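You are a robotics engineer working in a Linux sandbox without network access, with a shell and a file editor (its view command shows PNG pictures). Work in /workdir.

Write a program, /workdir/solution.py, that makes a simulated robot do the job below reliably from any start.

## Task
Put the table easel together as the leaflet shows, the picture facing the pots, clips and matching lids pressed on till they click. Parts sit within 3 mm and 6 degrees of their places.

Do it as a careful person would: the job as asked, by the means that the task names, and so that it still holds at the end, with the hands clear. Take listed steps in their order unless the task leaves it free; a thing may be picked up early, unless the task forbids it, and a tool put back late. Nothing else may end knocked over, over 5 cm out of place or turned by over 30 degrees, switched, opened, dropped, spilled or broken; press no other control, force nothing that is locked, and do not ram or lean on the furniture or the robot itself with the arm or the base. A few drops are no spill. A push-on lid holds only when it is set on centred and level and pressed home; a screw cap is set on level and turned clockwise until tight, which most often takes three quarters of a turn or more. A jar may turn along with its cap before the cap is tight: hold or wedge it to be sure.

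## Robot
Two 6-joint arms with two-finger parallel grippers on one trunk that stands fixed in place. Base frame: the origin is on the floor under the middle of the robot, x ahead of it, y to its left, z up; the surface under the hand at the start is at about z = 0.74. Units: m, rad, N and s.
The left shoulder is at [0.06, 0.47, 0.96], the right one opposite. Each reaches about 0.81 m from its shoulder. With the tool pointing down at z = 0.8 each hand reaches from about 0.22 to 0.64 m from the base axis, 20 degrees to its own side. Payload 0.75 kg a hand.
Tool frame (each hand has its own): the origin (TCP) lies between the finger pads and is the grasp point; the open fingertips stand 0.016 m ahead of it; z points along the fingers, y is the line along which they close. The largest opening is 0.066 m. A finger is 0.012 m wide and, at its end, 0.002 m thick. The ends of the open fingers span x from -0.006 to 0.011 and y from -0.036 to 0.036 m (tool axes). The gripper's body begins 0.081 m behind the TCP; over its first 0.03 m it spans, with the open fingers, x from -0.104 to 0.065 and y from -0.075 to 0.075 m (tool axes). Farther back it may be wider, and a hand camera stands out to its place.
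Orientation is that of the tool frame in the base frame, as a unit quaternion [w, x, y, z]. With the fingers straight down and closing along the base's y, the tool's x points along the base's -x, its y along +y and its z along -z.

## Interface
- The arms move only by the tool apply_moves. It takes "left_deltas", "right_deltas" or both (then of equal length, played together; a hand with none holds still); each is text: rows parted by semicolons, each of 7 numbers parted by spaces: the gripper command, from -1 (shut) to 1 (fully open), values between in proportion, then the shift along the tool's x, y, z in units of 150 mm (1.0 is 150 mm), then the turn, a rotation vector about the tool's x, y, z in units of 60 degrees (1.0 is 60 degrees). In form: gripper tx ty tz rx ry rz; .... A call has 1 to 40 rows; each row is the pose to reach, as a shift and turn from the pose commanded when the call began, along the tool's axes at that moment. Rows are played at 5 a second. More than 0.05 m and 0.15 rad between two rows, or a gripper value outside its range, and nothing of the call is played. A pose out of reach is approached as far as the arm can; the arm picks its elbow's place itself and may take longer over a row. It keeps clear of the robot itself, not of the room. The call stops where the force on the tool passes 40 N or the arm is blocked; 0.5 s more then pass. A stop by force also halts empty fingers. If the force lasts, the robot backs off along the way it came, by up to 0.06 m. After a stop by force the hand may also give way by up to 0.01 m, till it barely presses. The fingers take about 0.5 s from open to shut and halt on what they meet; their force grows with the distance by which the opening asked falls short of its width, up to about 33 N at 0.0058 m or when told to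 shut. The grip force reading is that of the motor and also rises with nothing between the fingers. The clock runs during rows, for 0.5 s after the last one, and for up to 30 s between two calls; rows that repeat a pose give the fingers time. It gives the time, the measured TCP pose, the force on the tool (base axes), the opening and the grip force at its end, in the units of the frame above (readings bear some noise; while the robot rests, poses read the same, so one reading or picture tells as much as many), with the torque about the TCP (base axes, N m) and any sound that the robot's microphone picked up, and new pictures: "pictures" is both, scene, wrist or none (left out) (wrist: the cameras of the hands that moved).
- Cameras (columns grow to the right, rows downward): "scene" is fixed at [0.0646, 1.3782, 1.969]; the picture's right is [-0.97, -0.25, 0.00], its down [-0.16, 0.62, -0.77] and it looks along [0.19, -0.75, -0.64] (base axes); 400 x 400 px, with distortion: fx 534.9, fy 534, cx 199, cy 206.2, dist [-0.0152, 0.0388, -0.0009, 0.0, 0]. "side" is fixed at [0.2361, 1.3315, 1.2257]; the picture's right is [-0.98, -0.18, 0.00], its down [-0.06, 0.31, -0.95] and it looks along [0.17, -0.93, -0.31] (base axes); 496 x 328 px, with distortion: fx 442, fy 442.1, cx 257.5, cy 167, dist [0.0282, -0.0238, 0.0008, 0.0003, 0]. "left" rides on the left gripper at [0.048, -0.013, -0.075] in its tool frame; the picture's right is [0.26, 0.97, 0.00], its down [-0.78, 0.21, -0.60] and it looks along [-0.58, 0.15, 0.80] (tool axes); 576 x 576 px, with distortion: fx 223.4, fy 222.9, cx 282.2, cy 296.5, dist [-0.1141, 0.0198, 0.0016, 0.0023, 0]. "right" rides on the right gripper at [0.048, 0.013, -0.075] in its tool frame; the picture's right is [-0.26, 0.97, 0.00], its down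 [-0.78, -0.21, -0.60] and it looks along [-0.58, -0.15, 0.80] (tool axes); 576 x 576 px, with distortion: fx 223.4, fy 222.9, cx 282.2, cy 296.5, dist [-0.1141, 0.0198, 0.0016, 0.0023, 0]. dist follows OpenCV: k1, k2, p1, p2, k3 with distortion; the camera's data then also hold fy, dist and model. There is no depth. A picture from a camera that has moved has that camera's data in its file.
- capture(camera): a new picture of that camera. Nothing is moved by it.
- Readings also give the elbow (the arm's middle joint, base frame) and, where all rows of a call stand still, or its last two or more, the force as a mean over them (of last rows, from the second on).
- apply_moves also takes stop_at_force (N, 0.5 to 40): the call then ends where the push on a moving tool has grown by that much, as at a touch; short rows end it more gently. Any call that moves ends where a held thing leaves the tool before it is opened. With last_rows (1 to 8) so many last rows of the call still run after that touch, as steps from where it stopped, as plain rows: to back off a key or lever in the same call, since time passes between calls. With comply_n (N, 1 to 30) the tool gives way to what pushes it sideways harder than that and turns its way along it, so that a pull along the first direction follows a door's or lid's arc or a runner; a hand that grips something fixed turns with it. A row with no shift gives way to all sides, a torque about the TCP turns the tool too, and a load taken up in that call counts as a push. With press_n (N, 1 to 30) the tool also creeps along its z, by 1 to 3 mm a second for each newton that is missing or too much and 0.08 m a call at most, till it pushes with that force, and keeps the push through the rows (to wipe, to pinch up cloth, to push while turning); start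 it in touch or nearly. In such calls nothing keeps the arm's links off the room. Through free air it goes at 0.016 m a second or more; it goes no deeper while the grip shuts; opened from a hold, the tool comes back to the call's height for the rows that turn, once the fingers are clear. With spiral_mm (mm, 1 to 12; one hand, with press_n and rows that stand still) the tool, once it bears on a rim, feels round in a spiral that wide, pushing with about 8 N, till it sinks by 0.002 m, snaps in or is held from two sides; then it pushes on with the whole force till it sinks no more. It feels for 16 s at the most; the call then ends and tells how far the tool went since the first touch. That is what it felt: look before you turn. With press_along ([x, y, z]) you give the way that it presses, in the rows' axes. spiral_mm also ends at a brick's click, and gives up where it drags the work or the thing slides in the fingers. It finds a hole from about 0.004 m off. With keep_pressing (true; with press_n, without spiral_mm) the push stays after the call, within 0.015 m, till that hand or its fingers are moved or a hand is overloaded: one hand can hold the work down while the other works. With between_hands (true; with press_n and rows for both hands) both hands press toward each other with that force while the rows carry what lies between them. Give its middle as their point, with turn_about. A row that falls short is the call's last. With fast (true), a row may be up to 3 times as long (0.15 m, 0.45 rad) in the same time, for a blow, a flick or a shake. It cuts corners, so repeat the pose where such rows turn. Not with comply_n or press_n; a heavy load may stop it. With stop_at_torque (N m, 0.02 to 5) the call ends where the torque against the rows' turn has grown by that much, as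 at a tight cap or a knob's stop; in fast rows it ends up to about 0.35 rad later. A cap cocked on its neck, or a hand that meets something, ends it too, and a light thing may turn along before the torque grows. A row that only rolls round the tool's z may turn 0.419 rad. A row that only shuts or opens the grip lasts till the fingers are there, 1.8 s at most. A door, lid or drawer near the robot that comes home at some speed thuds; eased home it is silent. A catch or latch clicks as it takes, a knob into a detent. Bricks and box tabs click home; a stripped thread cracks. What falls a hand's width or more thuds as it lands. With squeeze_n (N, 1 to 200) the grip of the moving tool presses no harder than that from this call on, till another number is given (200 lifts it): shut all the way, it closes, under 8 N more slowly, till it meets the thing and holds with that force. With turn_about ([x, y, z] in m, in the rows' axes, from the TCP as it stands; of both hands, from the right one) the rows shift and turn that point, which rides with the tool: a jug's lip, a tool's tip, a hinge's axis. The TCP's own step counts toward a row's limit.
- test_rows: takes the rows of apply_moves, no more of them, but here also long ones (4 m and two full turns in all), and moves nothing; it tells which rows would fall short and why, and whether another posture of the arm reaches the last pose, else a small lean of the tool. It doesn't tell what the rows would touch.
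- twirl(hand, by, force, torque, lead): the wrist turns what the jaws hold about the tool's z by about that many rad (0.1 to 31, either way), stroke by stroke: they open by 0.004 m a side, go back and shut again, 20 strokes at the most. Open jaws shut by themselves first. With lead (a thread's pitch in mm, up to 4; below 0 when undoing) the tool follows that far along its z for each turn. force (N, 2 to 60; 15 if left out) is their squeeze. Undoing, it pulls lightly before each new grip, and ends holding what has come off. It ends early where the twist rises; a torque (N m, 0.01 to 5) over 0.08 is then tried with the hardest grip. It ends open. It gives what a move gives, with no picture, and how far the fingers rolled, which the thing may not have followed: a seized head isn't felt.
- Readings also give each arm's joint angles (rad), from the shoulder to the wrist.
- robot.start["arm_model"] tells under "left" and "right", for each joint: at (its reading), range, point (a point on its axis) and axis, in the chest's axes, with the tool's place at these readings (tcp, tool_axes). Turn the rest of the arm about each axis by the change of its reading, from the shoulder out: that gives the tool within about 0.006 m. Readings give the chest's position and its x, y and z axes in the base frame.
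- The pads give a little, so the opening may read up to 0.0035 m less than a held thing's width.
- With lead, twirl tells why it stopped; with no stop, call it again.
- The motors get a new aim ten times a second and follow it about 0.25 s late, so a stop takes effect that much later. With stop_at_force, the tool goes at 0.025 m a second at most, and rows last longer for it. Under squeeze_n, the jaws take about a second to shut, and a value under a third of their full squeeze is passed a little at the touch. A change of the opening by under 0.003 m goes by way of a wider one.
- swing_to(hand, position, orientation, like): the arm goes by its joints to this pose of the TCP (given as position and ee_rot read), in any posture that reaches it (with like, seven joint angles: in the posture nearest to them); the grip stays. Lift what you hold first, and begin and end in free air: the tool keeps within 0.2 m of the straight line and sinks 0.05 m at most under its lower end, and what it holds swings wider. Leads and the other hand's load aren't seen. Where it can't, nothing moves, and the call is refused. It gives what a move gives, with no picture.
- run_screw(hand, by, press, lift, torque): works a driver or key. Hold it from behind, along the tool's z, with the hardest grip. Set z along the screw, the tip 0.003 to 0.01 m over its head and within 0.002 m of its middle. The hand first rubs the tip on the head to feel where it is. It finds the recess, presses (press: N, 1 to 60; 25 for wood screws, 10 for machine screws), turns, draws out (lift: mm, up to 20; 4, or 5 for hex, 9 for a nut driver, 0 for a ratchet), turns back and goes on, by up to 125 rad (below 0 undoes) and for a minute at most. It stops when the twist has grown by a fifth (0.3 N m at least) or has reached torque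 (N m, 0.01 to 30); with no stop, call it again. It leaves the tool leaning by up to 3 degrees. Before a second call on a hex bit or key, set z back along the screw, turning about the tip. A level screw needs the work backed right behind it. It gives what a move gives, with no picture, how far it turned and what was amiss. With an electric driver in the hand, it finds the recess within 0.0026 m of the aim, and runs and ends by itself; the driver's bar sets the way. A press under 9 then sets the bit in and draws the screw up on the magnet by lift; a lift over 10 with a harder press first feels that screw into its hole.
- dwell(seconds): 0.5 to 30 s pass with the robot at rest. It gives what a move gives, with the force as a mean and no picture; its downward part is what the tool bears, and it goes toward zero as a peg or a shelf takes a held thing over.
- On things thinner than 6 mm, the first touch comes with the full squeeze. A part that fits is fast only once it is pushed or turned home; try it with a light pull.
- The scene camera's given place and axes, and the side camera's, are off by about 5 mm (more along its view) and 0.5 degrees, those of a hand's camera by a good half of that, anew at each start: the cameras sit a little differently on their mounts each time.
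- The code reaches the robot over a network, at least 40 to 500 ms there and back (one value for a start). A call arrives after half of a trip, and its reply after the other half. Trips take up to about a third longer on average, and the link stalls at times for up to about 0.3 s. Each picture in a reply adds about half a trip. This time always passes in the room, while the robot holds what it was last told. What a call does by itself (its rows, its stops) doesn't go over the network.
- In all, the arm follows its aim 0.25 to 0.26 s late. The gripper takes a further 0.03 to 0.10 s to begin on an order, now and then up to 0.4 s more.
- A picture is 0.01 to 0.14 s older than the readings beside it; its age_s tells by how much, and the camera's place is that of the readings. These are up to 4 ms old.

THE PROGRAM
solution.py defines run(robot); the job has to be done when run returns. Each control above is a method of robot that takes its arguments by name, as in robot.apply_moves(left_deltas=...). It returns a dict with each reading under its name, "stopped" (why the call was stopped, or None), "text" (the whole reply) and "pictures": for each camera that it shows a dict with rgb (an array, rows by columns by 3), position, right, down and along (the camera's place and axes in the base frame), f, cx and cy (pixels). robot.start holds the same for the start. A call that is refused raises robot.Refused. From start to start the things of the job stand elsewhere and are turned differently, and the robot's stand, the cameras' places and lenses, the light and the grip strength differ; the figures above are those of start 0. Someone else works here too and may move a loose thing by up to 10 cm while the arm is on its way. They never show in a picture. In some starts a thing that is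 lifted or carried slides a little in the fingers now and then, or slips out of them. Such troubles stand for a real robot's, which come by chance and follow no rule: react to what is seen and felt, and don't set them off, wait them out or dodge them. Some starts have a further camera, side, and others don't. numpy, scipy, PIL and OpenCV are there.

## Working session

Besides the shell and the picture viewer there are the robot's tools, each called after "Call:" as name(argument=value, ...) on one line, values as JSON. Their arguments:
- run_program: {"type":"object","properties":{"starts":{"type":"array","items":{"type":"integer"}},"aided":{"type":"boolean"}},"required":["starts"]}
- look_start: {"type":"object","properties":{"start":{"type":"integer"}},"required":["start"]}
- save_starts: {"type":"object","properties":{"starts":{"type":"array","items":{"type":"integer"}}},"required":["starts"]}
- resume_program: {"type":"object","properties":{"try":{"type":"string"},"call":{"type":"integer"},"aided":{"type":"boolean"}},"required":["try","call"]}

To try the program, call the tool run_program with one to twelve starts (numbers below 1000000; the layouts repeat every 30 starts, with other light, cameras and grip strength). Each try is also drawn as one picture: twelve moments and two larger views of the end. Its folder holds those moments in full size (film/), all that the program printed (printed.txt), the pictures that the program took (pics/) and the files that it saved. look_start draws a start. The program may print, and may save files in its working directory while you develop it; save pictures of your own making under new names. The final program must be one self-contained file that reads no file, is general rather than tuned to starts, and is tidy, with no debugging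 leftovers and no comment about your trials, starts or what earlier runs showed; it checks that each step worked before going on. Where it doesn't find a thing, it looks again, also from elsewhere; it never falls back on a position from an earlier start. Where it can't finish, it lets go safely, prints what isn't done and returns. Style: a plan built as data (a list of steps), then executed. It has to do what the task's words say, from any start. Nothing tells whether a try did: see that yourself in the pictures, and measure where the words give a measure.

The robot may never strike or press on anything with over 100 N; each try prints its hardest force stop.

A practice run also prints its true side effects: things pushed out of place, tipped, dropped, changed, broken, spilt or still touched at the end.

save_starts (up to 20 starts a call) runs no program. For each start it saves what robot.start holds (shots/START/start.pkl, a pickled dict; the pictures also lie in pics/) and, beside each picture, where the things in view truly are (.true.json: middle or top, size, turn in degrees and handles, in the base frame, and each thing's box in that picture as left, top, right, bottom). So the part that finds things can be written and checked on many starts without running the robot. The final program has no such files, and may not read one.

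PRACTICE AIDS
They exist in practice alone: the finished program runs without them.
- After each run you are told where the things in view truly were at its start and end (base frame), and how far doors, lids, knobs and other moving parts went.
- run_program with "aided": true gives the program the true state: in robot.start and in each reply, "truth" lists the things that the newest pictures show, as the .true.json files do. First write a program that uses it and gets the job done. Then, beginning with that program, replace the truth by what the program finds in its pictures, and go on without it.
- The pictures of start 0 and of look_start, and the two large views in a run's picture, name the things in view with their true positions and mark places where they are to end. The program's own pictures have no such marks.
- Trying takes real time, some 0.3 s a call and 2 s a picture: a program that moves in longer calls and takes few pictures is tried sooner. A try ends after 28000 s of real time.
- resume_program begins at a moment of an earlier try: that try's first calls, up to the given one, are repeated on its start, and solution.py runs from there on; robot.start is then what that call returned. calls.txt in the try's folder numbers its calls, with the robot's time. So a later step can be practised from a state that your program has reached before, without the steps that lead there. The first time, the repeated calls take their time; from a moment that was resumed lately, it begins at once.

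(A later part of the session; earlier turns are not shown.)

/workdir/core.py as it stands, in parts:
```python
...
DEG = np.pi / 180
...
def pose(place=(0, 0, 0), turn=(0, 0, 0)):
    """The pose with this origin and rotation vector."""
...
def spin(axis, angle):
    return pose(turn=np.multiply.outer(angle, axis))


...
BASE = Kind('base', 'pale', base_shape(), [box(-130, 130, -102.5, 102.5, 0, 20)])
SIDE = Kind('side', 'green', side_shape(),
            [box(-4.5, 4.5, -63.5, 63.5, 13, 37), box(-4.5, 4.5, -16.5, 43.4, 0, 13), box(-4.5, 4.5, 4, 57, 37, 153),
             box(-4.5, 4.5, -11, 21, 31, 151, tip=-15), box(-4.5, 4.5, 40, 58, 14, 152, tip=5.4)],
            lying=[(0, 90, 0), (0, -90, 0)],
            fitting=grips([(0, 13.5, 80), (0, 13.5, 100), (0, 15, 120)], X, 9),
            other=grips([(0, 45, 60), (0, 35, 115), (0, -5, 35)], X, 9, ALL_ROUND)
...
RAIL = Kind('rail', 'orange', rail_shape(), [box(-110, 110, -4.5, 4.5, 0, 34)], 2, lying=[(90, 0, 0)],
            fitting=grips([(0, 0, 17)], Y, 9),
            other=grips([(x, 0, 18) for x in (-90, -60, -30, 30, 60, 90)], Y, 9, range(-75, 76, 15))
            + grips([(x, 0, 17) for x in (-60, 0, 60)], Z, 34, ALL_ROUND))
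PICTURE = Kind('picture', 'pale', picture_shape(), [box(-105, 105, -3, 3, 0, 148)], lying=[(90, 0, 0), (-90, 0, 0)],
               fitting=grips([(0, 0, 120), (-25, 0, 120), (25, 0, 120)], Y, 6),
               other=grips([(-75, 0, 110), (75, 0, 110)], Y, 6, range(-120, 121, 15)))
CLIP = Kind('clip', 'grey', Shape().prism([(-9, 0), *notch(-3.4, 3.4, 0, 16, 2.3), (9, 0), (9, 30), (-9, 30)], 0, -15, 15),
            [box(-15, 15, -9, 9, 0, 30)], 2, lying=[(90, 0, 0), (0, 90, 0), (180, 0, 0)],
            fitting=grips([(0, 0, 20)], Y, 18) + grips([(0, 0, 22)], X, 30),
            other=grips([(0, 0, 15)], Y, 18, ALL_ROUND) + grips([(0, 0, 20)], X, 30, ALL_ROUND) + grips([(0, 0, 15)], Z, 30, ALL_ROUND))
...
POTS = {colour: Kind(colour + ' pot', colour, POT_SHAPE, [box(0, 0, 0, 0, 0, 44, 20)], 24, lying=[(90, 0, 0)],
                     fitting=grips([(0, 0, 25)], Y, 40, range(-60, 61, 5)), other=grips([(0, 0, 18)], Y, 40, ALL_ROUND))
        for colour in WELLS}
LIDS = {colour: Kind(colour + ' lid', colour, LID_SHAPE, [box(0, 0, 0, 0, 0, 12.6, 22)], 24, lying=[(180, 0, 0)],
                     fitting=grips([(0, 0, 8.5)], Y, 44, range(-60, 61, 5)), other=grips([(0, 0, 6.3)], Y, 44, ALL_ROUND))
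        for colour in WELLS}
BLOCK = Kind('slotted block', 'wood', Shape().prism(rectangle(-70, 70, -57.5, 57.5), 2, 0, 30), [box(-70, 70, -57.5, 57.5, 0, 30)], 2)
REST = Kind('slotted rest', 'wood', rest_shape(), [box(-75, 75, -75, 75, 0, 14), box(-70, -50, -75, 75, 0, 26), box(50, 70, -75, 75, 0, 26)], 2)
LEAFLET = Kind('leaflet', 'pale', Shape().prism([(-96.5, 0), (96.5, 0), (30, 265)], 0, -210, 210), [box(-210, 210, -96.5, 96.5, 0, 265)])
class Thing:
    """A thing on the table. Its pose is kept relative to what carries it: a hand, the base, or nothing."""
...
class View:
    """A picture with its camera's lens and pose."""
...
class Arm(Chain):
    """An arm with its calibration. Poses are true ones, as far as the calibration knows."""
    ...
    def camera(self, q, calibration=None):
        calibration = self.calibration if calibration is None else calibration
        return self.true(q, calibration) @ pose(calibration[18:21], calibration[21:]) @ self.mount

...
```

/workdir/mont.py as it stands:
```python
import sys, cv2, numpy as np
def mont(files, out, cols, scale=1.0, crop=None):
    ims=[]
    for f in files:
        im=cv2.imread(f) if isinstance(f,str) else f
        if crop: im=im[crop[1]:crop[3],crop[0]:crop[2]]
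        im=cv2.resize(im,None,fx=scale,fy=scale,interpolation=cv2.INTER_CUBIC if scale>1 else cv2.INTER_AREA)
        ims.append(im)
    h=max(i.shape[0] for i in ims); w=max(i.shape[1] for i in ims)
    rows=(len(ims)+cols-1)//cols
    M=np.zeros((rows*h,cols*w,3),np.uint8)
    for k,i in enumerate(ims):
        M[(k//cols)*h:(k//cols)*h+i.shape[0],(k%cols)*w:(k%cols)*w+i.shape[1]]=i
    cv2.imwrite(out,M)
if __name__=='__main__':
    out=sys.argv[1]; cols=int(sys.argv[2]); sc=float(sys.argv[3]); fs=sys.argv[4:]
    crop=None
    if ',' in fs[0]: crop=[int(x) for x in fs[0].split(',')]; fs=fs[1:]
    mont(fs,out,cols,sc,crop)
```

Call:
run_program(starts=[0,2,5,7,9,13,18,19,21,26,28,29], aided=true)

```text
start 0: the program ran to its end; ended at 66 s after 34 calls; force stops 0; side effects: none; picture: runs/012_start0/film.png
truly, at the start (base frame, m): easel base middle [0.438, 0.041, 0.75], turned -92.0 degrees; green easel side middle [0.505, -0.204, 0.833], turned -89.0 degrees; green easel side middle [0.507, -0.274, 0.833], turned -89.0 degrees; orange cross rail middle [0.29, 0.259, 0.757], turned -85.0 degrees; orange cross rail middle [0.551, 0.375, 0.757], turned 119.0 degrees; picture board middle [0.511, 0.344, 0.828], turned -73.0 degrees; yellow paint pot middle [0.671, -0.292, 0.762], turned 22.0 degrees; red paint pot middle [0.412, -0.136, 0.762], turned 108.0 degrees; brown paint pot middle [0.389, -0.249, 0.762], turned -18.0 degrees; black picture clip middle [0.614, 0.217, 0.755], turned -111.0 degrees; black picture clip middle [0.372, 0.461, 0.755], turned -168.0 degrees; yellow pot lid middle [0.221, 0.157, 0.746], turned -146.0 degrees; red pot lid middle [0.267, 0.013, 0.746], turned 0.0 degrees; brown pot lid middle [0.28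, -0.119, 0.746], turned -168.0 degrees; slotted rest middle [0.461, 0.329, 0.753], turned -73.0 degrees; slotted block middle [0.517, -0.239, 0.755], turned -89.0 degrees
truly, at the end (base frame, m): easel base middle [0.438, 0.041, 0.75], turned -92.0 degrees; green easel side middle [0.505, -0.204, 0.833], turned -89.0 degrees; green easel side middle [0.507, -0.274, 0.833], turned -89.0 degrees; orange cross rail middle [0.29, 0.259, 0.757], turned -85.0 degrees; orange cross rail middle [0.551, 0.375, 0.757], turned 119.0 degrees; picture board middle [0.511, 0.344, 0.828], turned -73.0 degrees; yellow paint pot middle [0.671, -0.292, 0.762], turned 22.0 degrees; red paint pot middle [0.412, -0.136, 0.762], turned 108.0 degrees; brown paint pot middle [0.389, -0.249, 0.762], turned -18.0 degrees; black picture clip middle [0.614, 0.217, 0.755], turned -111.0 degrees; black picture clip middle [0.372, 0.461, 0.755], turned -168.0 degrees; yellow pot lid middle [0.221, 0.157, 0.746], turned -146.0 degrees; red pot lid middle [0.267, 0.013, 0.746], turned 0.0 degrees; brown pot lid middle [0.28, -0.119, 0.746], turned -168.0 degrees; slotted rest middle [0.461, 0.329, 0.753], turned -73.0 degrees; slotted block middle [0.517, -0.239, 0.755], turned -89.0 degrees

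start 2: the program ran to its end; ended at 49 s after 34 calls; force stops 0; side effects: none; picture: runs/012_start2/film.png
truly, at the start (base frame, m): easel base middle [0.604, -0.042, 0.75], turned -101.0 degrees; green easel side middle [0.572, -0.275, 0.833], turned -72.0 degrees; green easel side middle [0.594, -0.341, 0.833], turned -72.0 degrees; orange cross rail middle [0.547, 0.151, 0.744], turned 19.0 degrees; orange cross rail middle [0.473, 0.341, 0.757], turned 93.0 degrees; picture board middle [0.67, 0.291, 0.828], turned -77.0 degrees; yellow paint pot middle [0.465, -0.395, 0.762], turned 88.0 degrees; red paint pot middle [0.455, -0.257, 0.762], turned -170.0 degrees; brown paint pot middle [0.713, -0.283, 0.762], turned 2.0 degrees; black picture clip middle [0.378, 0.038, 0.755], turned 141.0 degrees; black picture clip middle [0.365, 0.154, 0.755], turned 84.0 degrees; yellow pot lid middle [0.427, -0.096, 0.746], turned -104.0 degrees; red pot lid middle [0.402, -0.451, 0.746], turned 77.0 degrees; brown pot lid middle [0.388, -0.343, 0.746], turned 55.0 degrees; slotted block middle [0.593, -0.305, 0.755], turned -72.0 degrees
truly, at the end (base frame, m): easel base middle [0.604, -0.042, 0.75], turned -101.0 degrees; green easel side middle [0.572, -0.275, 0.833], turned -72.0 degrees; green easel side middle [0.594, -0.341, 0.833], turned -72.0 degrees; orange cross rail middle [0.547, 0.151, 0.744], turned 19.0 degrees; orange cross rail middle [0.473, 0.341, 0.757], turned 93.0 degrees; picture board middle [0.67, 0.291, 0.828], turned -77.0 degrees; yellow paint pot middle [0.465, -0.395, 0.762], turned 88.0 degrees; red paint pot middle [0.455, -0.257, 0.762], turned -170.0 degrees; brown paint pot middle [0.713, -0.283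, 0.762], turned 2.0 degrees; black picture clip middle [0.378, 0.038, 0.755], turned 141.0 degrees; black picture clip middle [0.365, 0.154, 0.755], turned 84.0 degrees; yellow pot lid middle [0.427, -0.096, 0.746], turned -104.0 degrees; red pot lid middle [0.402, -0.451, 0.746], turned 77.0 degrees; brown pot lid middle [0.388, -0.343, 0.746], turned 55.0 degrees; slotted block middle [0.593, -0.305, 0.755], turned -72.0 degrees

start 5: the program ran to its end; ended at 52 s after 34 calls; force stops 0; side effects: none; picture: runs/012_start5/film.png
truly, at the start (base frame, m): easel base middle [0.37, 0.073, 0.75], turned -102.0 degrees; green easel side middle [0.442, -0.203, 0.833], turned -89.0 degrees; green easel side middle [0.444, -0.273, 0.833], turned -89.0 degrees; orange cross rail middle [0.354, 0.383, 0.757], turned 97.0 degrees; orange cross rail middle [0.613, 0.156, 0.757], turned 88.0 degrees; picture board middle [0.511, 0.368, 0.828], turned -75.0 degrees; yellow paint pot middle [0.552, 0.057, 0.762], turned -102.0 degrees; red paint pot middle [0.31, -0.13, 0.762], turned -25.0 degrees; brown paint pot middle [0.244, -0.147, 0.762], turned -77.0 degrees; black picture clip middle [0.294, 0.276, 0.755], turned -42.0 degrees; black picture clip middle [0.259, 0.409, 0.755], turned 54.0 degrees; yellow pot lid middle [0.363, -0.358, 0.746], turned 120.0 degrees; red pot lid middle [0.394, -0.471, 0.746], turned -138.0 degrees; brown pot lid middle [0.275, -0.23, 0.746], turned -124.0 degrees; slotted rest middle [0.461, 0.354, 0.753], turned -75.0 degrees; slotted block middle [0.454, -0.237, 0.755], turned -89.0 degrees
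truly, at the end (base frame, m): easel base middle [0.37, 0.073, 0.75], turned -102.0 degrees; green easel side middle [0.442, -0.203, 0.833], turned -89.0 degrees; green easel side middle [0.444, -0.273, 0.833], turned -89.0 degrees; orange cross rail middle [0.354, 0.383, 0.757], turned 97.0 degrees; orange cross rail middle [0.613, 0.156, 0.757], turned 88.0 degrees; picture board middle [0.511, 0.368, 0.828], turned -75.0 degrees; yellow paint pot middle [0.552, 0.057, 0.762], turned -102.0 degrees; red paint pot middle [0.31, -0.13, 0.762], turned -25.0 degrees; brown paint pot middle [0.244, -0.147, 0.762], turned -77.0 degrees; black picture clip middle [0.294, 0.276, 0.755], turned -42.0 degrees; black picture clip middle [0.259, 0.409, 0.755], turned 54.0 degrees; yellow pot lid middle [0.363, -0.358, 0.746], turned 120.0 degrees; red pot lid middle [0.394, -0.471, 0.746], turned -138.0 degrees; brown pot lid middle [0.275, -0.23, 0.746], turned -124.0 degrees; slotted rest middle [0.461, 0.354, 0.753], turned -75.0 degrees; slotted block middle [0.454, -0.237, 0.755], turned -89.0 degrees

start 7: the program ran to its end; ended at 51 s after 34 calls; force stops 0; side effects: none; picture: runs/012_start7/film.png
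truly, at the start (base frame, m): easel base middle [0.569, -0.004, 0.75], turned 179.0 degrees; green easel side middle [0.497, -0.254, 0.833], turned -86.0 degrees; green easel side middle [0.502, -0.324, 0.833], turned -86.0 degrees; orange cross rail middle [0.38, 0.323, 0.757], turned 122.0 degrees; orange cross rail middle [0.717, 0.314, 0.757], turned 82.0 degrees; picture board middle [0.637, 0.256, 0.828], turned -111.0 degrees; yellow paint pot middle [0.387, -0.185, 0.762], turned -105.0 degrees; red paint pot middle [0.358, -0.057, 0.762], turned 43.0 degrees; brown paint pot middle [0.302, -0.366, 0.762], turned 86.0 degrees; black picture clip middle [0.299, 0.029, 0.755], turned -127.0 degrees; black picture clip middle [0.359, 0.136, 0.755], turned 38.0 degrees; yellow pot lid middle [0.607, -0.474, 0.746], turned 48.0 degrees; red pot lid middle [0.537, -0.448, 0.746], turned 86.0 degrees; brown pot lid middle [0.5, -0.524, 0.746], turned -4.0 degrees; slotted block middle [0.511, -0.288, 0.755], turned -86.0 degrees; slotted rest middle [0.588, 0.275, 0.753], turned -111.0 degrees
truly, at the end (base frame, m): easel base middle [0.569, -0.004, 0.75], turned 179.0 degrees; green easel side middle [0.497, -0.254, 0.833], turned -86.0 degrees; green easel side middle [0.502, -0.324, 0.833], turned -86.0 degrees; orange cross rail middle [0.38, 0.323, 0.757], turned 122.0 degrees; orange cross rail middle [0.717, 0.314, 0.757], turned 82.0 degrees; picture board middle [0.637, 0.256, 0.828], turned -111.0 degrees; yellow paint pot middle [0.387, -0.185, 0.762], turned -105.0 degrees; red paint pot middle [0.358, -0.057, 0.762], turned 43.0 degrees; brown paint pot middle [0.302, -0.366, 0.762], turned 86.0 degrees; black picture clip middle [0.299,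 0.029, 0.755], turned -127.0 degrees; black picture clip middle [0.359, 0.136, 0.755], turned 38.0 degrees; yellow pot lid middle [0.607, -0.474, 0.746], turned 48.0 degrees; red pot lid middle [0.537, -0.448, 0.746], turned 86.0 degrees; brown pot lid middle [0.5, -0.524, 0.746], turned -4.0 degrees; slotted block middle [0.511, -0.288, 0.755], turned -86.0 degrees; slotted rest middle [0.588, 0.275, 0.753], turned -111.0 degrees

start 9: the program ran to its end; ended at 50 s after 34 calls; force stops 0; side effects: none; picture: runs/012_start9/film.png
truly, at the start (base frame, m): easel base middle [0.49, 0.068, 0.75], turned -92.0 degrees; green easel side middle [0.495, -0.194, 0.833], turned -89.0 degrees; green easel side middle [0.496, -0.264, 0.833], turned -89.0 degrees; orange cross rail middle [0.58, 0.332, 0.757], turned 93.0 degrees; orange cross rail middle [0.342, 0.237, 0.757], turned -178.0 degrees; picture board middle [0.491, 0.356, 0.828], turned -91.0 degrees; yellow paint pot middle [0.342, -0.187, 0.762], turned 105.0 degrees; red paint pot middle [0.4, -0.114, 0.762], turned 42.0 degrees; brown paint pot middle [0.712, -0.231, 0.762], turned -128.0 degrees; black picture clip middle [0.302, 0.305, 0.755], turned -55.0 degrees; black picture clip middle [0.317, 0.076, 0.755], turned 92.0 degrees; yellow pot lid middle [0.262, -0.194, 0.746], turned 99.0 degrees; red pot lid middle [0.287, -0.028, 0.746], turned 168.0 degrees; brown pot lid middle [0.515, -0.365, 0.746], turned 29.0 degrees; slotted rest middle [0.439, 0.357, 0.753], turned -91.0 degrees; slotted block middle [0.507, -0.228, 0.755], turned -89.0 degrees
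truly, at the end (base frame, m): easel base middle [0.49, 0.068, 0.75], turned -92.0 degrees; green easel side middle [0.495, -0.194, 0.833], turned -89.0 degrees; green easel side middle [0.496, -0.264, 0.833], turned -89.0 degrees; orange cross rail middle [0.58, 0.332, 0.757], turned 93.0 degrees; orange cross rail middle [0.342, 0.237, 0.757], turned -178.0 degrees; picture board middle [0.491, 0.356, 0.828], turned -91.0 degrees; yellow paint pot middle [0.342, -0.187, 0.762], turned 105.0 degrees; red paint pot middle [0.4, -0.114, 0.762], turned 42.0 degrees; brown paint pot middle [0.712, -0.231, 0.762], turned -128.0 degrees; black picture clip middle [0.302, 0.305, 0.755], turned -55.0 degrees; black picture clip middle [0.317, 0.076, 0.755], turned 92.0 degrees; yellow pot lid middle [0.262, -0.194, 0.746], turned 99.0 degrees; red pot lid middle [0.287, -0.028, 0.746], turned 168.0 degrees; brown pot lid middle [0.515, -0.365, 0.746], turned 29.0 degrees; slotted rest middle [0.439, 0.357, 0.753], turned -91.0 degrees; slotted block middle [0.507, -0.228, 0.755], turned -89.0 degrees

start 13: the program ran to its end; ended at 55 s after 34 calls; force stops 0; side effects: none; picture: runs/012_start13/film.png
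truly, at the start (base frame, m): easel base middle [0.467, -0.096, 0.75], turned -89.0 degrees; green easel side middle [0.517, -0.312, 0.833], turned -65.0 degrees; green easel side middle [0.547, -0.376, 0.833], turned -65.0 degrees; orange cross rail middle [0.626, 0.196, 0.757], turned -76.0 degrees; orange cross rail middle [0.385, 0.38, 0.757], turned 10.0 degrees; picture board middle [0.508, 0.162, 0.828], turned -80.0 degrees; yellow paint pot middle [0.248, -0.242, 0.762], turned 0.0 degrees; red paint pot middle [0.635, -0.149, 0.762], turned 160.0 degrees; brown paint pot middle [0.356, -0.376, 0.762], turned 176.0 degrees; black picture clip middle [0.3, 0.302, 0.755], turned 125.0 degrees; black picture clip middle [0.269, 0.162, 0.755], turned 131.0 degrees; yellow pot lid middle [0.3, -0.173, 0.746], turned -129.0 degrees; red pot lid middle [0.279, -0.324, 0.746], turned 107.0 degrees; brown pot lid middle [0.246, -0.449, 0.746], turned -34.0 degrees; slotted block middle [0.542, -0.339, 0.755], turned -65.0 degrees; slotted rest middle [0.456, 0.152, 0.753], turned -80.0 degrees
truly, at the end (base frame, m): easel base middle [0.467, -0.096, 0.75], turned -89.0 degrees; green easel side middle [0.517, -0.312, 0.833], turned -65.0 degrees; green easel side middle [0.547, -0.376, 0.833], turned -65.0 degrees; orange cross rail middle [0.626, 0.196, 0.757], turned -76.0 degrees; orange cross rail middle [0.385, 0.38, 0.757], turned 10.0 degrees; picture board middle [0.508, 0.162, 0.828], turned -80.0 degrees; yellow paint pot middle [0.248, -0.242, 0.762], turned 0.0 degrees; red paint pot middle [0.635, -0.149, 0.762], turned 160.0 degrees; brown paint pot middle [0.356, -0.376, 0.762], turned 176.0 degrees; black picture clip middle [0.3, 0.302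, 0.755], turned 125.0 degrees; black picture clip middle [0.269, 0.162, 0.755], turned 131.0 degrees; yellow pot lid middle [0.3, -0.173, 0.746], turned -129.0 degrees; red pot lid middle [0.279, -0.324, 0.746], turned 107.0 degrees; brown pot lid middle [0.246, -0.449, 0.746], turned -34.0 degrees; slotted block middle [0.542, -0.339, 0.755], turned -65.0 degrees; slotted rest middle [0.456, 0.152, 0.753], turned -80.0 degrees

start 18: the program ran to its end; ended at 49 s after 34 calls; force stops 0; side effects: none; picture: runs/012_start18/film.png
truly, at the start (base frame, m): easel base middle [0.568, -0.023, 0.75], turned 97.0 degrees; green easel side middle [0.657, -0.227, 0.833], turned -96.0 degrees; green easel side middle [0.649, -0.297, 0.833], turned -96.0 degrees; orange cross rail middle [0.372, 0.193, 0.757], turned 90.0 degrees; orange cross rail middle [0.342, 0.232, 0.757], turned -92.0 degrees; picture board middle [0.693, 0.282, 0.828], turned -59.0 degrees; yellow paint pot middle [0.36, -0.327, 0.762], turned 80.0 degrees; red paint pot middle [0.369, -0.067, 0.762], turned 12.0 degrees; brown paint pot middle [0.415, -0.437, 0.762], turned -162.0 degrees; black picture clip middle [0.367, -0.01, 0.755], turned -67.0 degrees; black picture clip middle [0.45, 0.159, 0.755], turned 16.0 degrees; yellow pot lid middle [0.339, -0.458, 0.746], turned 62.0 degrees; red pot lid middle [0.457, -0.257, 0.746], turned -82.0 degrees; brown pot lid middle [0.716, -0.458, 0.746], turned -85.0 degrees; slotted block middle [0.664, -0.263, 0.755], turned -96.0 degrees; slotted rest middle [0.648, 0.255, 0.753], turned -59.0 degrees
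truly, at the end (base frame, m): easel base middle [0.568, -0.023, 0.75], turned 97.0 degrees; green easel side middle [0.657, -0.227, 0.833], turned -96.0 degrees; green easel side middle [0.649, -0.297, 0.833], turned -96.0 degrees; orange cross rail middle [0.372, 0.193, 0.757], turned 90.0 degrees; orange cross rail middle [0.342, 0.232, 0.757], turned -92.0 degrees; picture board middle [0.693, 0.282, 0.828], turned -59.0 degrees; yellow paint pot middle [0.36, -0.327, 0.762], turned 80.0 degrees; red paint pot middle [0.369, -0.067, 0.762], turned 12.0 degrees; brown paint pot middle [0.415, -0.437, 0.762], turned -162.0 degrees; black picture clip middle [0.367, -0.01, 0.755], turned -67.0 degrees; black picture clip middle [0.45, 0.159, 0.755], turned 16.0 degrees; yellow pot lid middle [0.339, -0.458, 0.746], turned 62.0 degrees; red pot lid middle [0.457, -0.257, 0.746], turned -82.0 degrees; brown pot lid middle [0.716, -0.458, 0.746], turned -85.0 degrees

start 19: the program ran to its end; ended at 49 s after 34 calls; force stops 0; side effects: none; picture: runs/012_start19/film.png
truly, at the start (base frame, m): easel base middle [0.479, -0.024, 0.75], turned 83.0 degrees; green easel side middle [0.545, -0.316, 0.833], turned -77.0 degrees; green easel side middle [0.561, -0.384, 0.833], turned -77.0 degrees; orange cross rail middle [0.344, 0.322, 0.757], turned -131.0 degrees; orange cross rail middle [0.444, 0.261, 0.757], turned 93.0 degrees; picture board middle [0.656, 0.244, 0.828], turned -89.0 degrees; yellow paint pot middle [0.525, -0.469, 0.762], turned -165.0 degrees; red paint pot middle [0.652, -0.13, 0.762], turned 95.0 degrees; brown paint pot middle [0.306, -0.157, 0.762], turned -23.0 degrees; black picture clip middle [0.329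, 0.09, 0.755], turned 10.0 degrees; black picture clip middle [0.514, 0.373, 0.755], turned 10.0 degrees; yellow pot lid middle [0.365, -0.299, 0.746], turned -151.0 degrees; red pot lid middle [0.38, -0.215, 0.746], turned 19.0 degrees; brown pot lid middle [0.346, -0.406, 0.746], turned 130.0 degrees; slotted block middle [0.564, -0.347, 0.755], turned -77.0 degrees
truly, at the end (base frame, m): easel base middle [0.479, -0.024, 0.75], turned 83.0 degrees; green easel side middle [0.545, -0.316, 0.833], turned -77.0 degrees; green easel side middle [0.561, -0.384, 0.833], turned -77.0 degrees; orange cross rail middle [0.344, 0.322, 0.757], turned -131.0 degrees; orange cross rail middle [0.444, 0.261, 0.757], turned 93.0 degrees; picture board middle [0.656, 0.244, 0.828], turned -89.0 degrees; yellow paint pot middle [0.525, -0.469, 0.762], turned -165.0 degrees; red paint pot middle [0.652, -0.13, 0.762], turned 95.0 degrees; brown paint pot middle [0.306, -0.157, 0.762], turned -23.0 degrees; black picture clip middle [0.329, 0.09, 0.755], turned 10.0 degrees; black picture clip middle [0.514, 0.373, 0.755], turned 10.0 degrees; yellow pot lid middle [0.365, -0.299, 0.746], turned -151.0 degrees; red pot lid middle [0.38, -0.215, 0.746], turned 19.0 degrees; brown pot lid middle [0.346, -0.406, 0.746], turned 130.0 degrees; slotted block middle [0.564, -0.347, 0.755], turned -77.0 degrees

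start 21: the program ran to its end; ended at 54 s after 34 calls; force stops 0; side effects: none; picture: runs/012_start21/film.png
truly, at the start (base frame, m): easel base middle [0.571, 0.046, 0.75], turned -2.0 degrees; green easel side middle [0.623, -0.137, 0.833], turned -115.0 degrees; green easel side middle [0.594, -0.201, 0.833], turned -115.0 degrees; orange cross rail middle [0.641, 0.293, 0.757], turned -76.0 degrees; orange cross rail middle [0.5, 0.313, 0.771], turned -76.0 degrees; picture board middle [0.601, 0.339, 0.828], turned -76.0 degrees; yellow paint pot middle [0.367, -0.059, 0.762], turned 0.0 degrees; red paint pot middle [0.324, 0.109, 0.762], turned -69.0 degrees; brown paint pot middle [0.427, -0.346, 0.762], turned 78.0 degrees; black picture clip middle [0.405, 0.405, 0.755], turned -87.0 degrees; black picture clip middle [0.358, 0.188, 0.755], turned -55.0 degrees; yellow pot lid middle [0.547, -0.321, 0.746], turned -33.0 degrees; red pot lid middle [0.374, -0.163, 0.746], turned 180.0 degrees; brown pot lid middle [0.473, -0.163, 0.746], turned 133.0 degrees; slotted rest middle [0.55, 0.326, 0.753], turned -76.0 degrees
truly, at the end (base frame, m): easel base middle [0.571, 0.046, 0.75], turned -2.0 degrees; green easel side middle [0.623, -0.137, 0.833], turned -115.0 degrees; green easel side middle [0.594, -0.201, 0.833], turned -115.0 degrees; orange cross rail middle [0.641, 0.293, 0.757], turned -76.0 degrees; orange cross rail middle [0.5, 0.313, 0.771], turned -76.0 degrees; picture board middle [0.601, 0.339, 0.828], turned -76.0 degrees; yellow paint pot middle [0.367, -0.059, 0.762], turned 0.0 degrees; red paint pot middle [0.324, 0.109, 0.762], turned -69.0 degrees; brown paint pot middle [0.427, -0.346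, 0.762], turned 78.0 degrees; black picture clip middle [0.405, 0.405, 0.755], turned -87.0 degrees; black picture clip middle [0.358, 0.188, 0.755], turned -55.0 degrees; yellow pot lid middle [0.547, -0.321, 0.746], turned -33.0 degrees; red pot lid middle [0.374, -0.163, 0.746], turned 180.0 degrees; brown pot lid middle [0.473, -0.163, 0.746], turned 133.0 degrees; slotted rest middle [0.55, 0.326, 0.753], turned -76.0 degrees

start 26: the program ran to its end; ended at 50 s after 34 calls; force stops 0; side effects: none; picture: runs/012_start26/film.png
truly, at the start (base frame, m): easel base middle [0.426, -0.085, 0.75], turned -93.0 degrees; green easel side middle [0.524, -0.361, 0.833], turned -83.0 degrees; green easel side middle [0.533, -0.43, 0.833], turned -83.0 degrees; orange cross rail middle [0.502, 0.232, 0.771], turned -92.0 degrees; orange cross rail middle [0.399, 0.321, 0.744], turned -94.0 degrees; picture board middle [0.553, 0.23, 0.828], turned -92.0 degrees; yellow paint pot middle [0.274, -0.185, 0.762], turned 92.0 degrees; red paint pot middle [0.338, -0.262, 0.762], turned 91.0 degrees; brown paint pot middle [0.599, -0.247, 0.762], turned 98.0 degrees; black picture clip middle [0.294, 0.088, 0.755], turned 92.0 degrees; black picture clip middle [0.346, 0.188, 0.755], turned 119.0 degrees; yellow pot lid middle [0.366, -0.464, 0.746], turned 28.0 degrees; red pot lid middle [0.356, -0.367, 0.746], turned -6.0 degrees; brown pot lid middle [0.444, -0.549, 0.746], turned 23.0 degrees; slotted rest middle [0.502, 0.232, 0.753], turned -92.0 degrees; slotted block middle [0.539, -0.394, 0.755], turned -83.0 degrees
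truly, at the end (base frame, m): easel base middle [0.426, -0.085, 0.75], turned -93.0 degrees; green easel side middle [0.524, -0.361, 0.833], turned -83.0 degrees; green easel side middle [0.533, -0.43, 0.833], turned -83.0 degrees; orange cross rail middle [0.502, 0.232, 0.771], turned -92.0 degrees; orange cross rail middle [0.399, 0.321, 0.744], turned -94.0 degrees; picture board middle [0.553, 0.23, 0.828], turned -92.0 degrees; yellow paint pot middle [0.274, -0.185, 0.762], turned 92.0 degrees; red paint pot middle [0.338, -0.262, 0.762], turned 91.0 degrees; brown paint pot middle [0.599, -0.247, 0.762], turned 98.0 degrees; black picture clip middle [0.294, 0.088, 0.755], turned 92.0 degrees; black picture clip middle [0.346, 0.188, 0.755], turned 119.0 degrees; yellow pot lid middle [0.366, -0.464, 0.746], turned 28.0 degrees; red pot lid middle [0.356, -0.367, 0.746], turned -6.0 degrees; brown pot lid middle [0.444, -0.549, 0.746], turned 23.0 degrees; slotted block middle [0.539, -0.394, 0.755], turned -83.0 degrees; slotted rest middle [0.502, 0.232, 0.753], turned -92.0 degrees

start 28: the program ran to its end; ended at 59 s after 34 calls; force stops 0; side effects: none; picture: runs/012_start28/film.png
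truly, at the start (base frame, m): easel base middle [0.411, -0.05, 0.75], turned -97.0 degrees; green easel side middle [0.427, -0.26, 0.833], turned -81.0 degrees; green easel side middle [0.438, -0.329, 0.833], turned -81.0 degrees; orange cross rail middle [0.309, 0.326, 0.764], turned -5.0 degrees; orange cross rail middle [0.545, 0.36, 0.757], turned 102.0 degrees; picture board middle [0.49, 0.308, 0.828], turned -92.0 degrees; yellow paint pot middle [0.247, -0.381, 0.762], turned -55.0 degrees; red paint pot middle [0.222, -0.1, 0.762], turned -165.0 degrees; brown paint pot middle [0.212, -0.263, 0.762], turned -119.0 degrees; black picture clip middle [0.322, 0.179, 0.755], turned -65.0 degrees; black picture clip middle [0.573, 0.167, 0.755], turned -145.0 degrees; yellow pot lid middle [0.231, 0.052, 0.746], turned -41.0 degrees; red pot lid middle [0.225, -0.183, 0.746], turned -66.0 degrees; brown pot lid middle [0.313, -0.42, 0.746], turned 95.0 degrees; slotted block middle [0.443, -0.292, 0.755], turned -81.0 degrees; easel leaflet middle [0.679, -0.137, 0.873], turned -99.0 degrees
truly, at the end (base frame, m): easel base middle [0.411, -0.05, 0.75], turned -97.0 degrees; green easel side middle [0.427, -0.26, 0.833], turned -81.0 degrees; green easel side middle [0.438, -0.329, 0.833], turned -81.0 degrees; orange cross rail middle [0.309, 0.326, 0.764], turned -5.0 degrees; orange cross rail middle [0.545, 0.36, 0.757], turned 102.0 degrees; picture board middle [0.49, 0.308, 0.828], turned -92.0 degrees; yellow paint pot middle [0.247, -0.381, 0.762], turned -55.0 degrees; red paint pot middle [0.222, -0.1, 0.762], turned -165.0 degrees; brown paint pot middle [0.212, -0.263, 0.762], turned -119.0 degrees; black picture clip middle [0.322, 0.179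, 0.755], turned -65.0 degrees; black picture clip middle [0.573, 0.167, 0.755], turned -145.0 degrees; yellow pot lid middle [0.231, 0.052, 0.746], turned -41.0 degrees; red pot lid middle [0.225, -0.183, 0.746], turned -66.0 degrees; brown pot lid middle [0.313, -0.42, 0.746], turned 95.0 degrees; slotted rest middle [0.438, 0.31, 0.753], turned -92.0 degrees; slotted block middle [0.443, -0.292, 0.755], turned -81.0 degrees

start 29: the program ran to its end; ended at 61 s after 34 calls; force stops 0; side effects: none; picture: runs/012_start29/film.png
truly, at the start (base frame, m): easel base middle [0.519, -0.136, 0.75], turned 1.0 degrees; green easel side middle [0.501, -0.3, 0.833], turned -93.0 degrees; green easel side middle [0.497, -0.37, 0.833], turned -93.0 degrees; orange cross rail middle [0.263, 0.158, 0.757], turned 96.0 degrees; orange cross rail middle [0.271, -0.077, 0.757], turned 88.0 degrees; picture board middle [0.443, 0.206, 0.828], turned -100.0 degrees; yellow paint pot middle [0.629, -0.396, 0.762], turned -145.0 degrees; red paint pot middle [0.296, -0.234, 0.762], turned 178.0 degrees; brown paint pot middle [0.352, -0.457, 0.762], turned -169.0 degrees; black picture clip middle [0.342, 0.379, 0.755], turned -36.0 degrees; black picture clip middle [0.364, 0.039, 0.755], turned 49.0 degrees; yellow pot lid middle [0.574, -0.512, 0.746], turned 1.0 degrees; red pot lid middle [0.458, -0.586, 0.746], turned 136.0 degrees; brown pot lid middle [0.349, -0.353, 0.746], turned 145.0 degrees; slotted rest middle [0.392, 0.216, 0.753], turned -100.0 degrees; slotted block middle [0.51, -0.336, 0.755], turned -93.0 degrees
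truly, at the end (base frame, m): easel base middle [0.519, -0.136, 0.75], turned 1.0 degrees; green easel side middle [0.501, -0.3, 0.833], turned -93.0 degrees; green easel side middle [0.497, -0.37, 0.833], turned -93.0 degrees; orange cross rail middle [0.263, 0.158, 0.757], turned 96.0 degrees; orange cross rail middle [0.271, -0.077, 0.757], turned 88.0 degrees; picture board middle [0.443, 0.206, 0.828], turned -100.0 degrees; yellow paint pot middle [0.629, -0.396, 0.762], turned -145.0 degrees; red paint pot middle [0.296, -0.234, 0.762], turned 178.0 degrees; brown paint pot middle [0.352, -0.457, 0.762], turned -169.0 degrees; black picture clip middle [0.342, 0.379, 0.755], turned -36.0 degrees; black picture clip middle [0.364, 0.039, 0.755], turned 49.0 degrees; yellow pot lid middle [0.574, -0.512, 0.746], turned 1.0 degrees; red pot lid middle [0.458, -0.586, 0.746], turned 136.0 degrees; brown pot lid middle [0.349, -0.353, 0.746], turned 145.0 degrees; slotted block middle [0.51, -0.336, 0.755], turned -93.0 degrees; slotted rest middle [0.392, 0.216, 0.753], turned -100.0 degrees
```

```bash
cd /workdir; ls runs | tail -12; ls runs/012_start0/pics | head -12; cat runs/012_start0/calls.txt | head -8 | cut -c1-150; df -h . | tail -1
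```

```text
012_start0
012_start13
012_start18
012_start19
012_start2
012_start21
012_start26
012_start28
012_start29
012_start5
012_start7
012_start9
000_left.json
000_left.png
000_right.json
000_right.png
000_scene.json
000_scene.png
000_side.json
000_side.png
003_right.json
003_right.png
006_right.json
006_right.png
1 2.1 s swing_to
2 4.0 s swing_to
3 4.5 s capture
4 7.0 s apply_moves
5 7.5 s capture
6 12.2 s apply_moves
7 12.7 s capture
8 17.3 s apply_moves
/dev/vda        252G  1.9G   80G   3% /
```

```bash
cd /workdir
cat > off.py <<'EOF'
from core import *
import pickle,glob,json,time,types
from mont import mont
import layouts
STARTS=[0,2,5,7,9,13,18,19,21,26,28,29]
def load(s,run='012'):
    d=f'/workdir/runs/{run}_start{s}'; st,out=pickle.load(open(d+'/survey.pkl','rb'))
    robot=types.SimpleNamespace(start=st); arms={h:Arm(robot,h) for h in('right','left')}
    files=[f for f in sorted(glob.glob(d+'/pics/*.png')) if '/000_' not in f]; V=[]
    for f,(h,q,qa,qo) in zip(files,out):
        P=dict(st['pictures'][h]); P['rgb']=cv2.imread(f)[...,::-1].copy(); v=View(P,arms[h].camera(q)); v.arm,v.q,v.width,v.qo=arms[h],q,.0659,qo; V.append(v)
    return arms,V
def truth(s):
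    out=[]
    for t in layouts.truth(s%30):
        n=t['name']; c=n.split()[0]
        k={'easel base':BASE,'green easel side':SIDE,'orange cross rail':RAIL,'picture board':PICTURE,'black picture clip':CLIP,'slotted rest':REST,'slotted block':BLOCK,'easel leaflet':LEAFLET}.get(n) or (LIDS if 'lid' in n else POTS)[c]
        R=spin(Z,t['yaw']*DEG)
        if k is RAIL and t['tilt']==90: R=R@spin(X,np.pi/2)
        out.append(Thing(k,pose(t['centre'])@R@pose(-k.shape.middle)))
    return out
EOF
cat > t1.py <<'EOF'
from off import *
ims=[]
for s in (19,21):
    arms,V=load(s); ims+=[v.rgb[:500,:,::-1] for v in V]
mont(ims[:8]+ims[24:],'v/a.png',4,.7)
print(max(abs(v.q-v.q).max() for v in V))
EOF
python3 t1.py
```

```text
0.0
```

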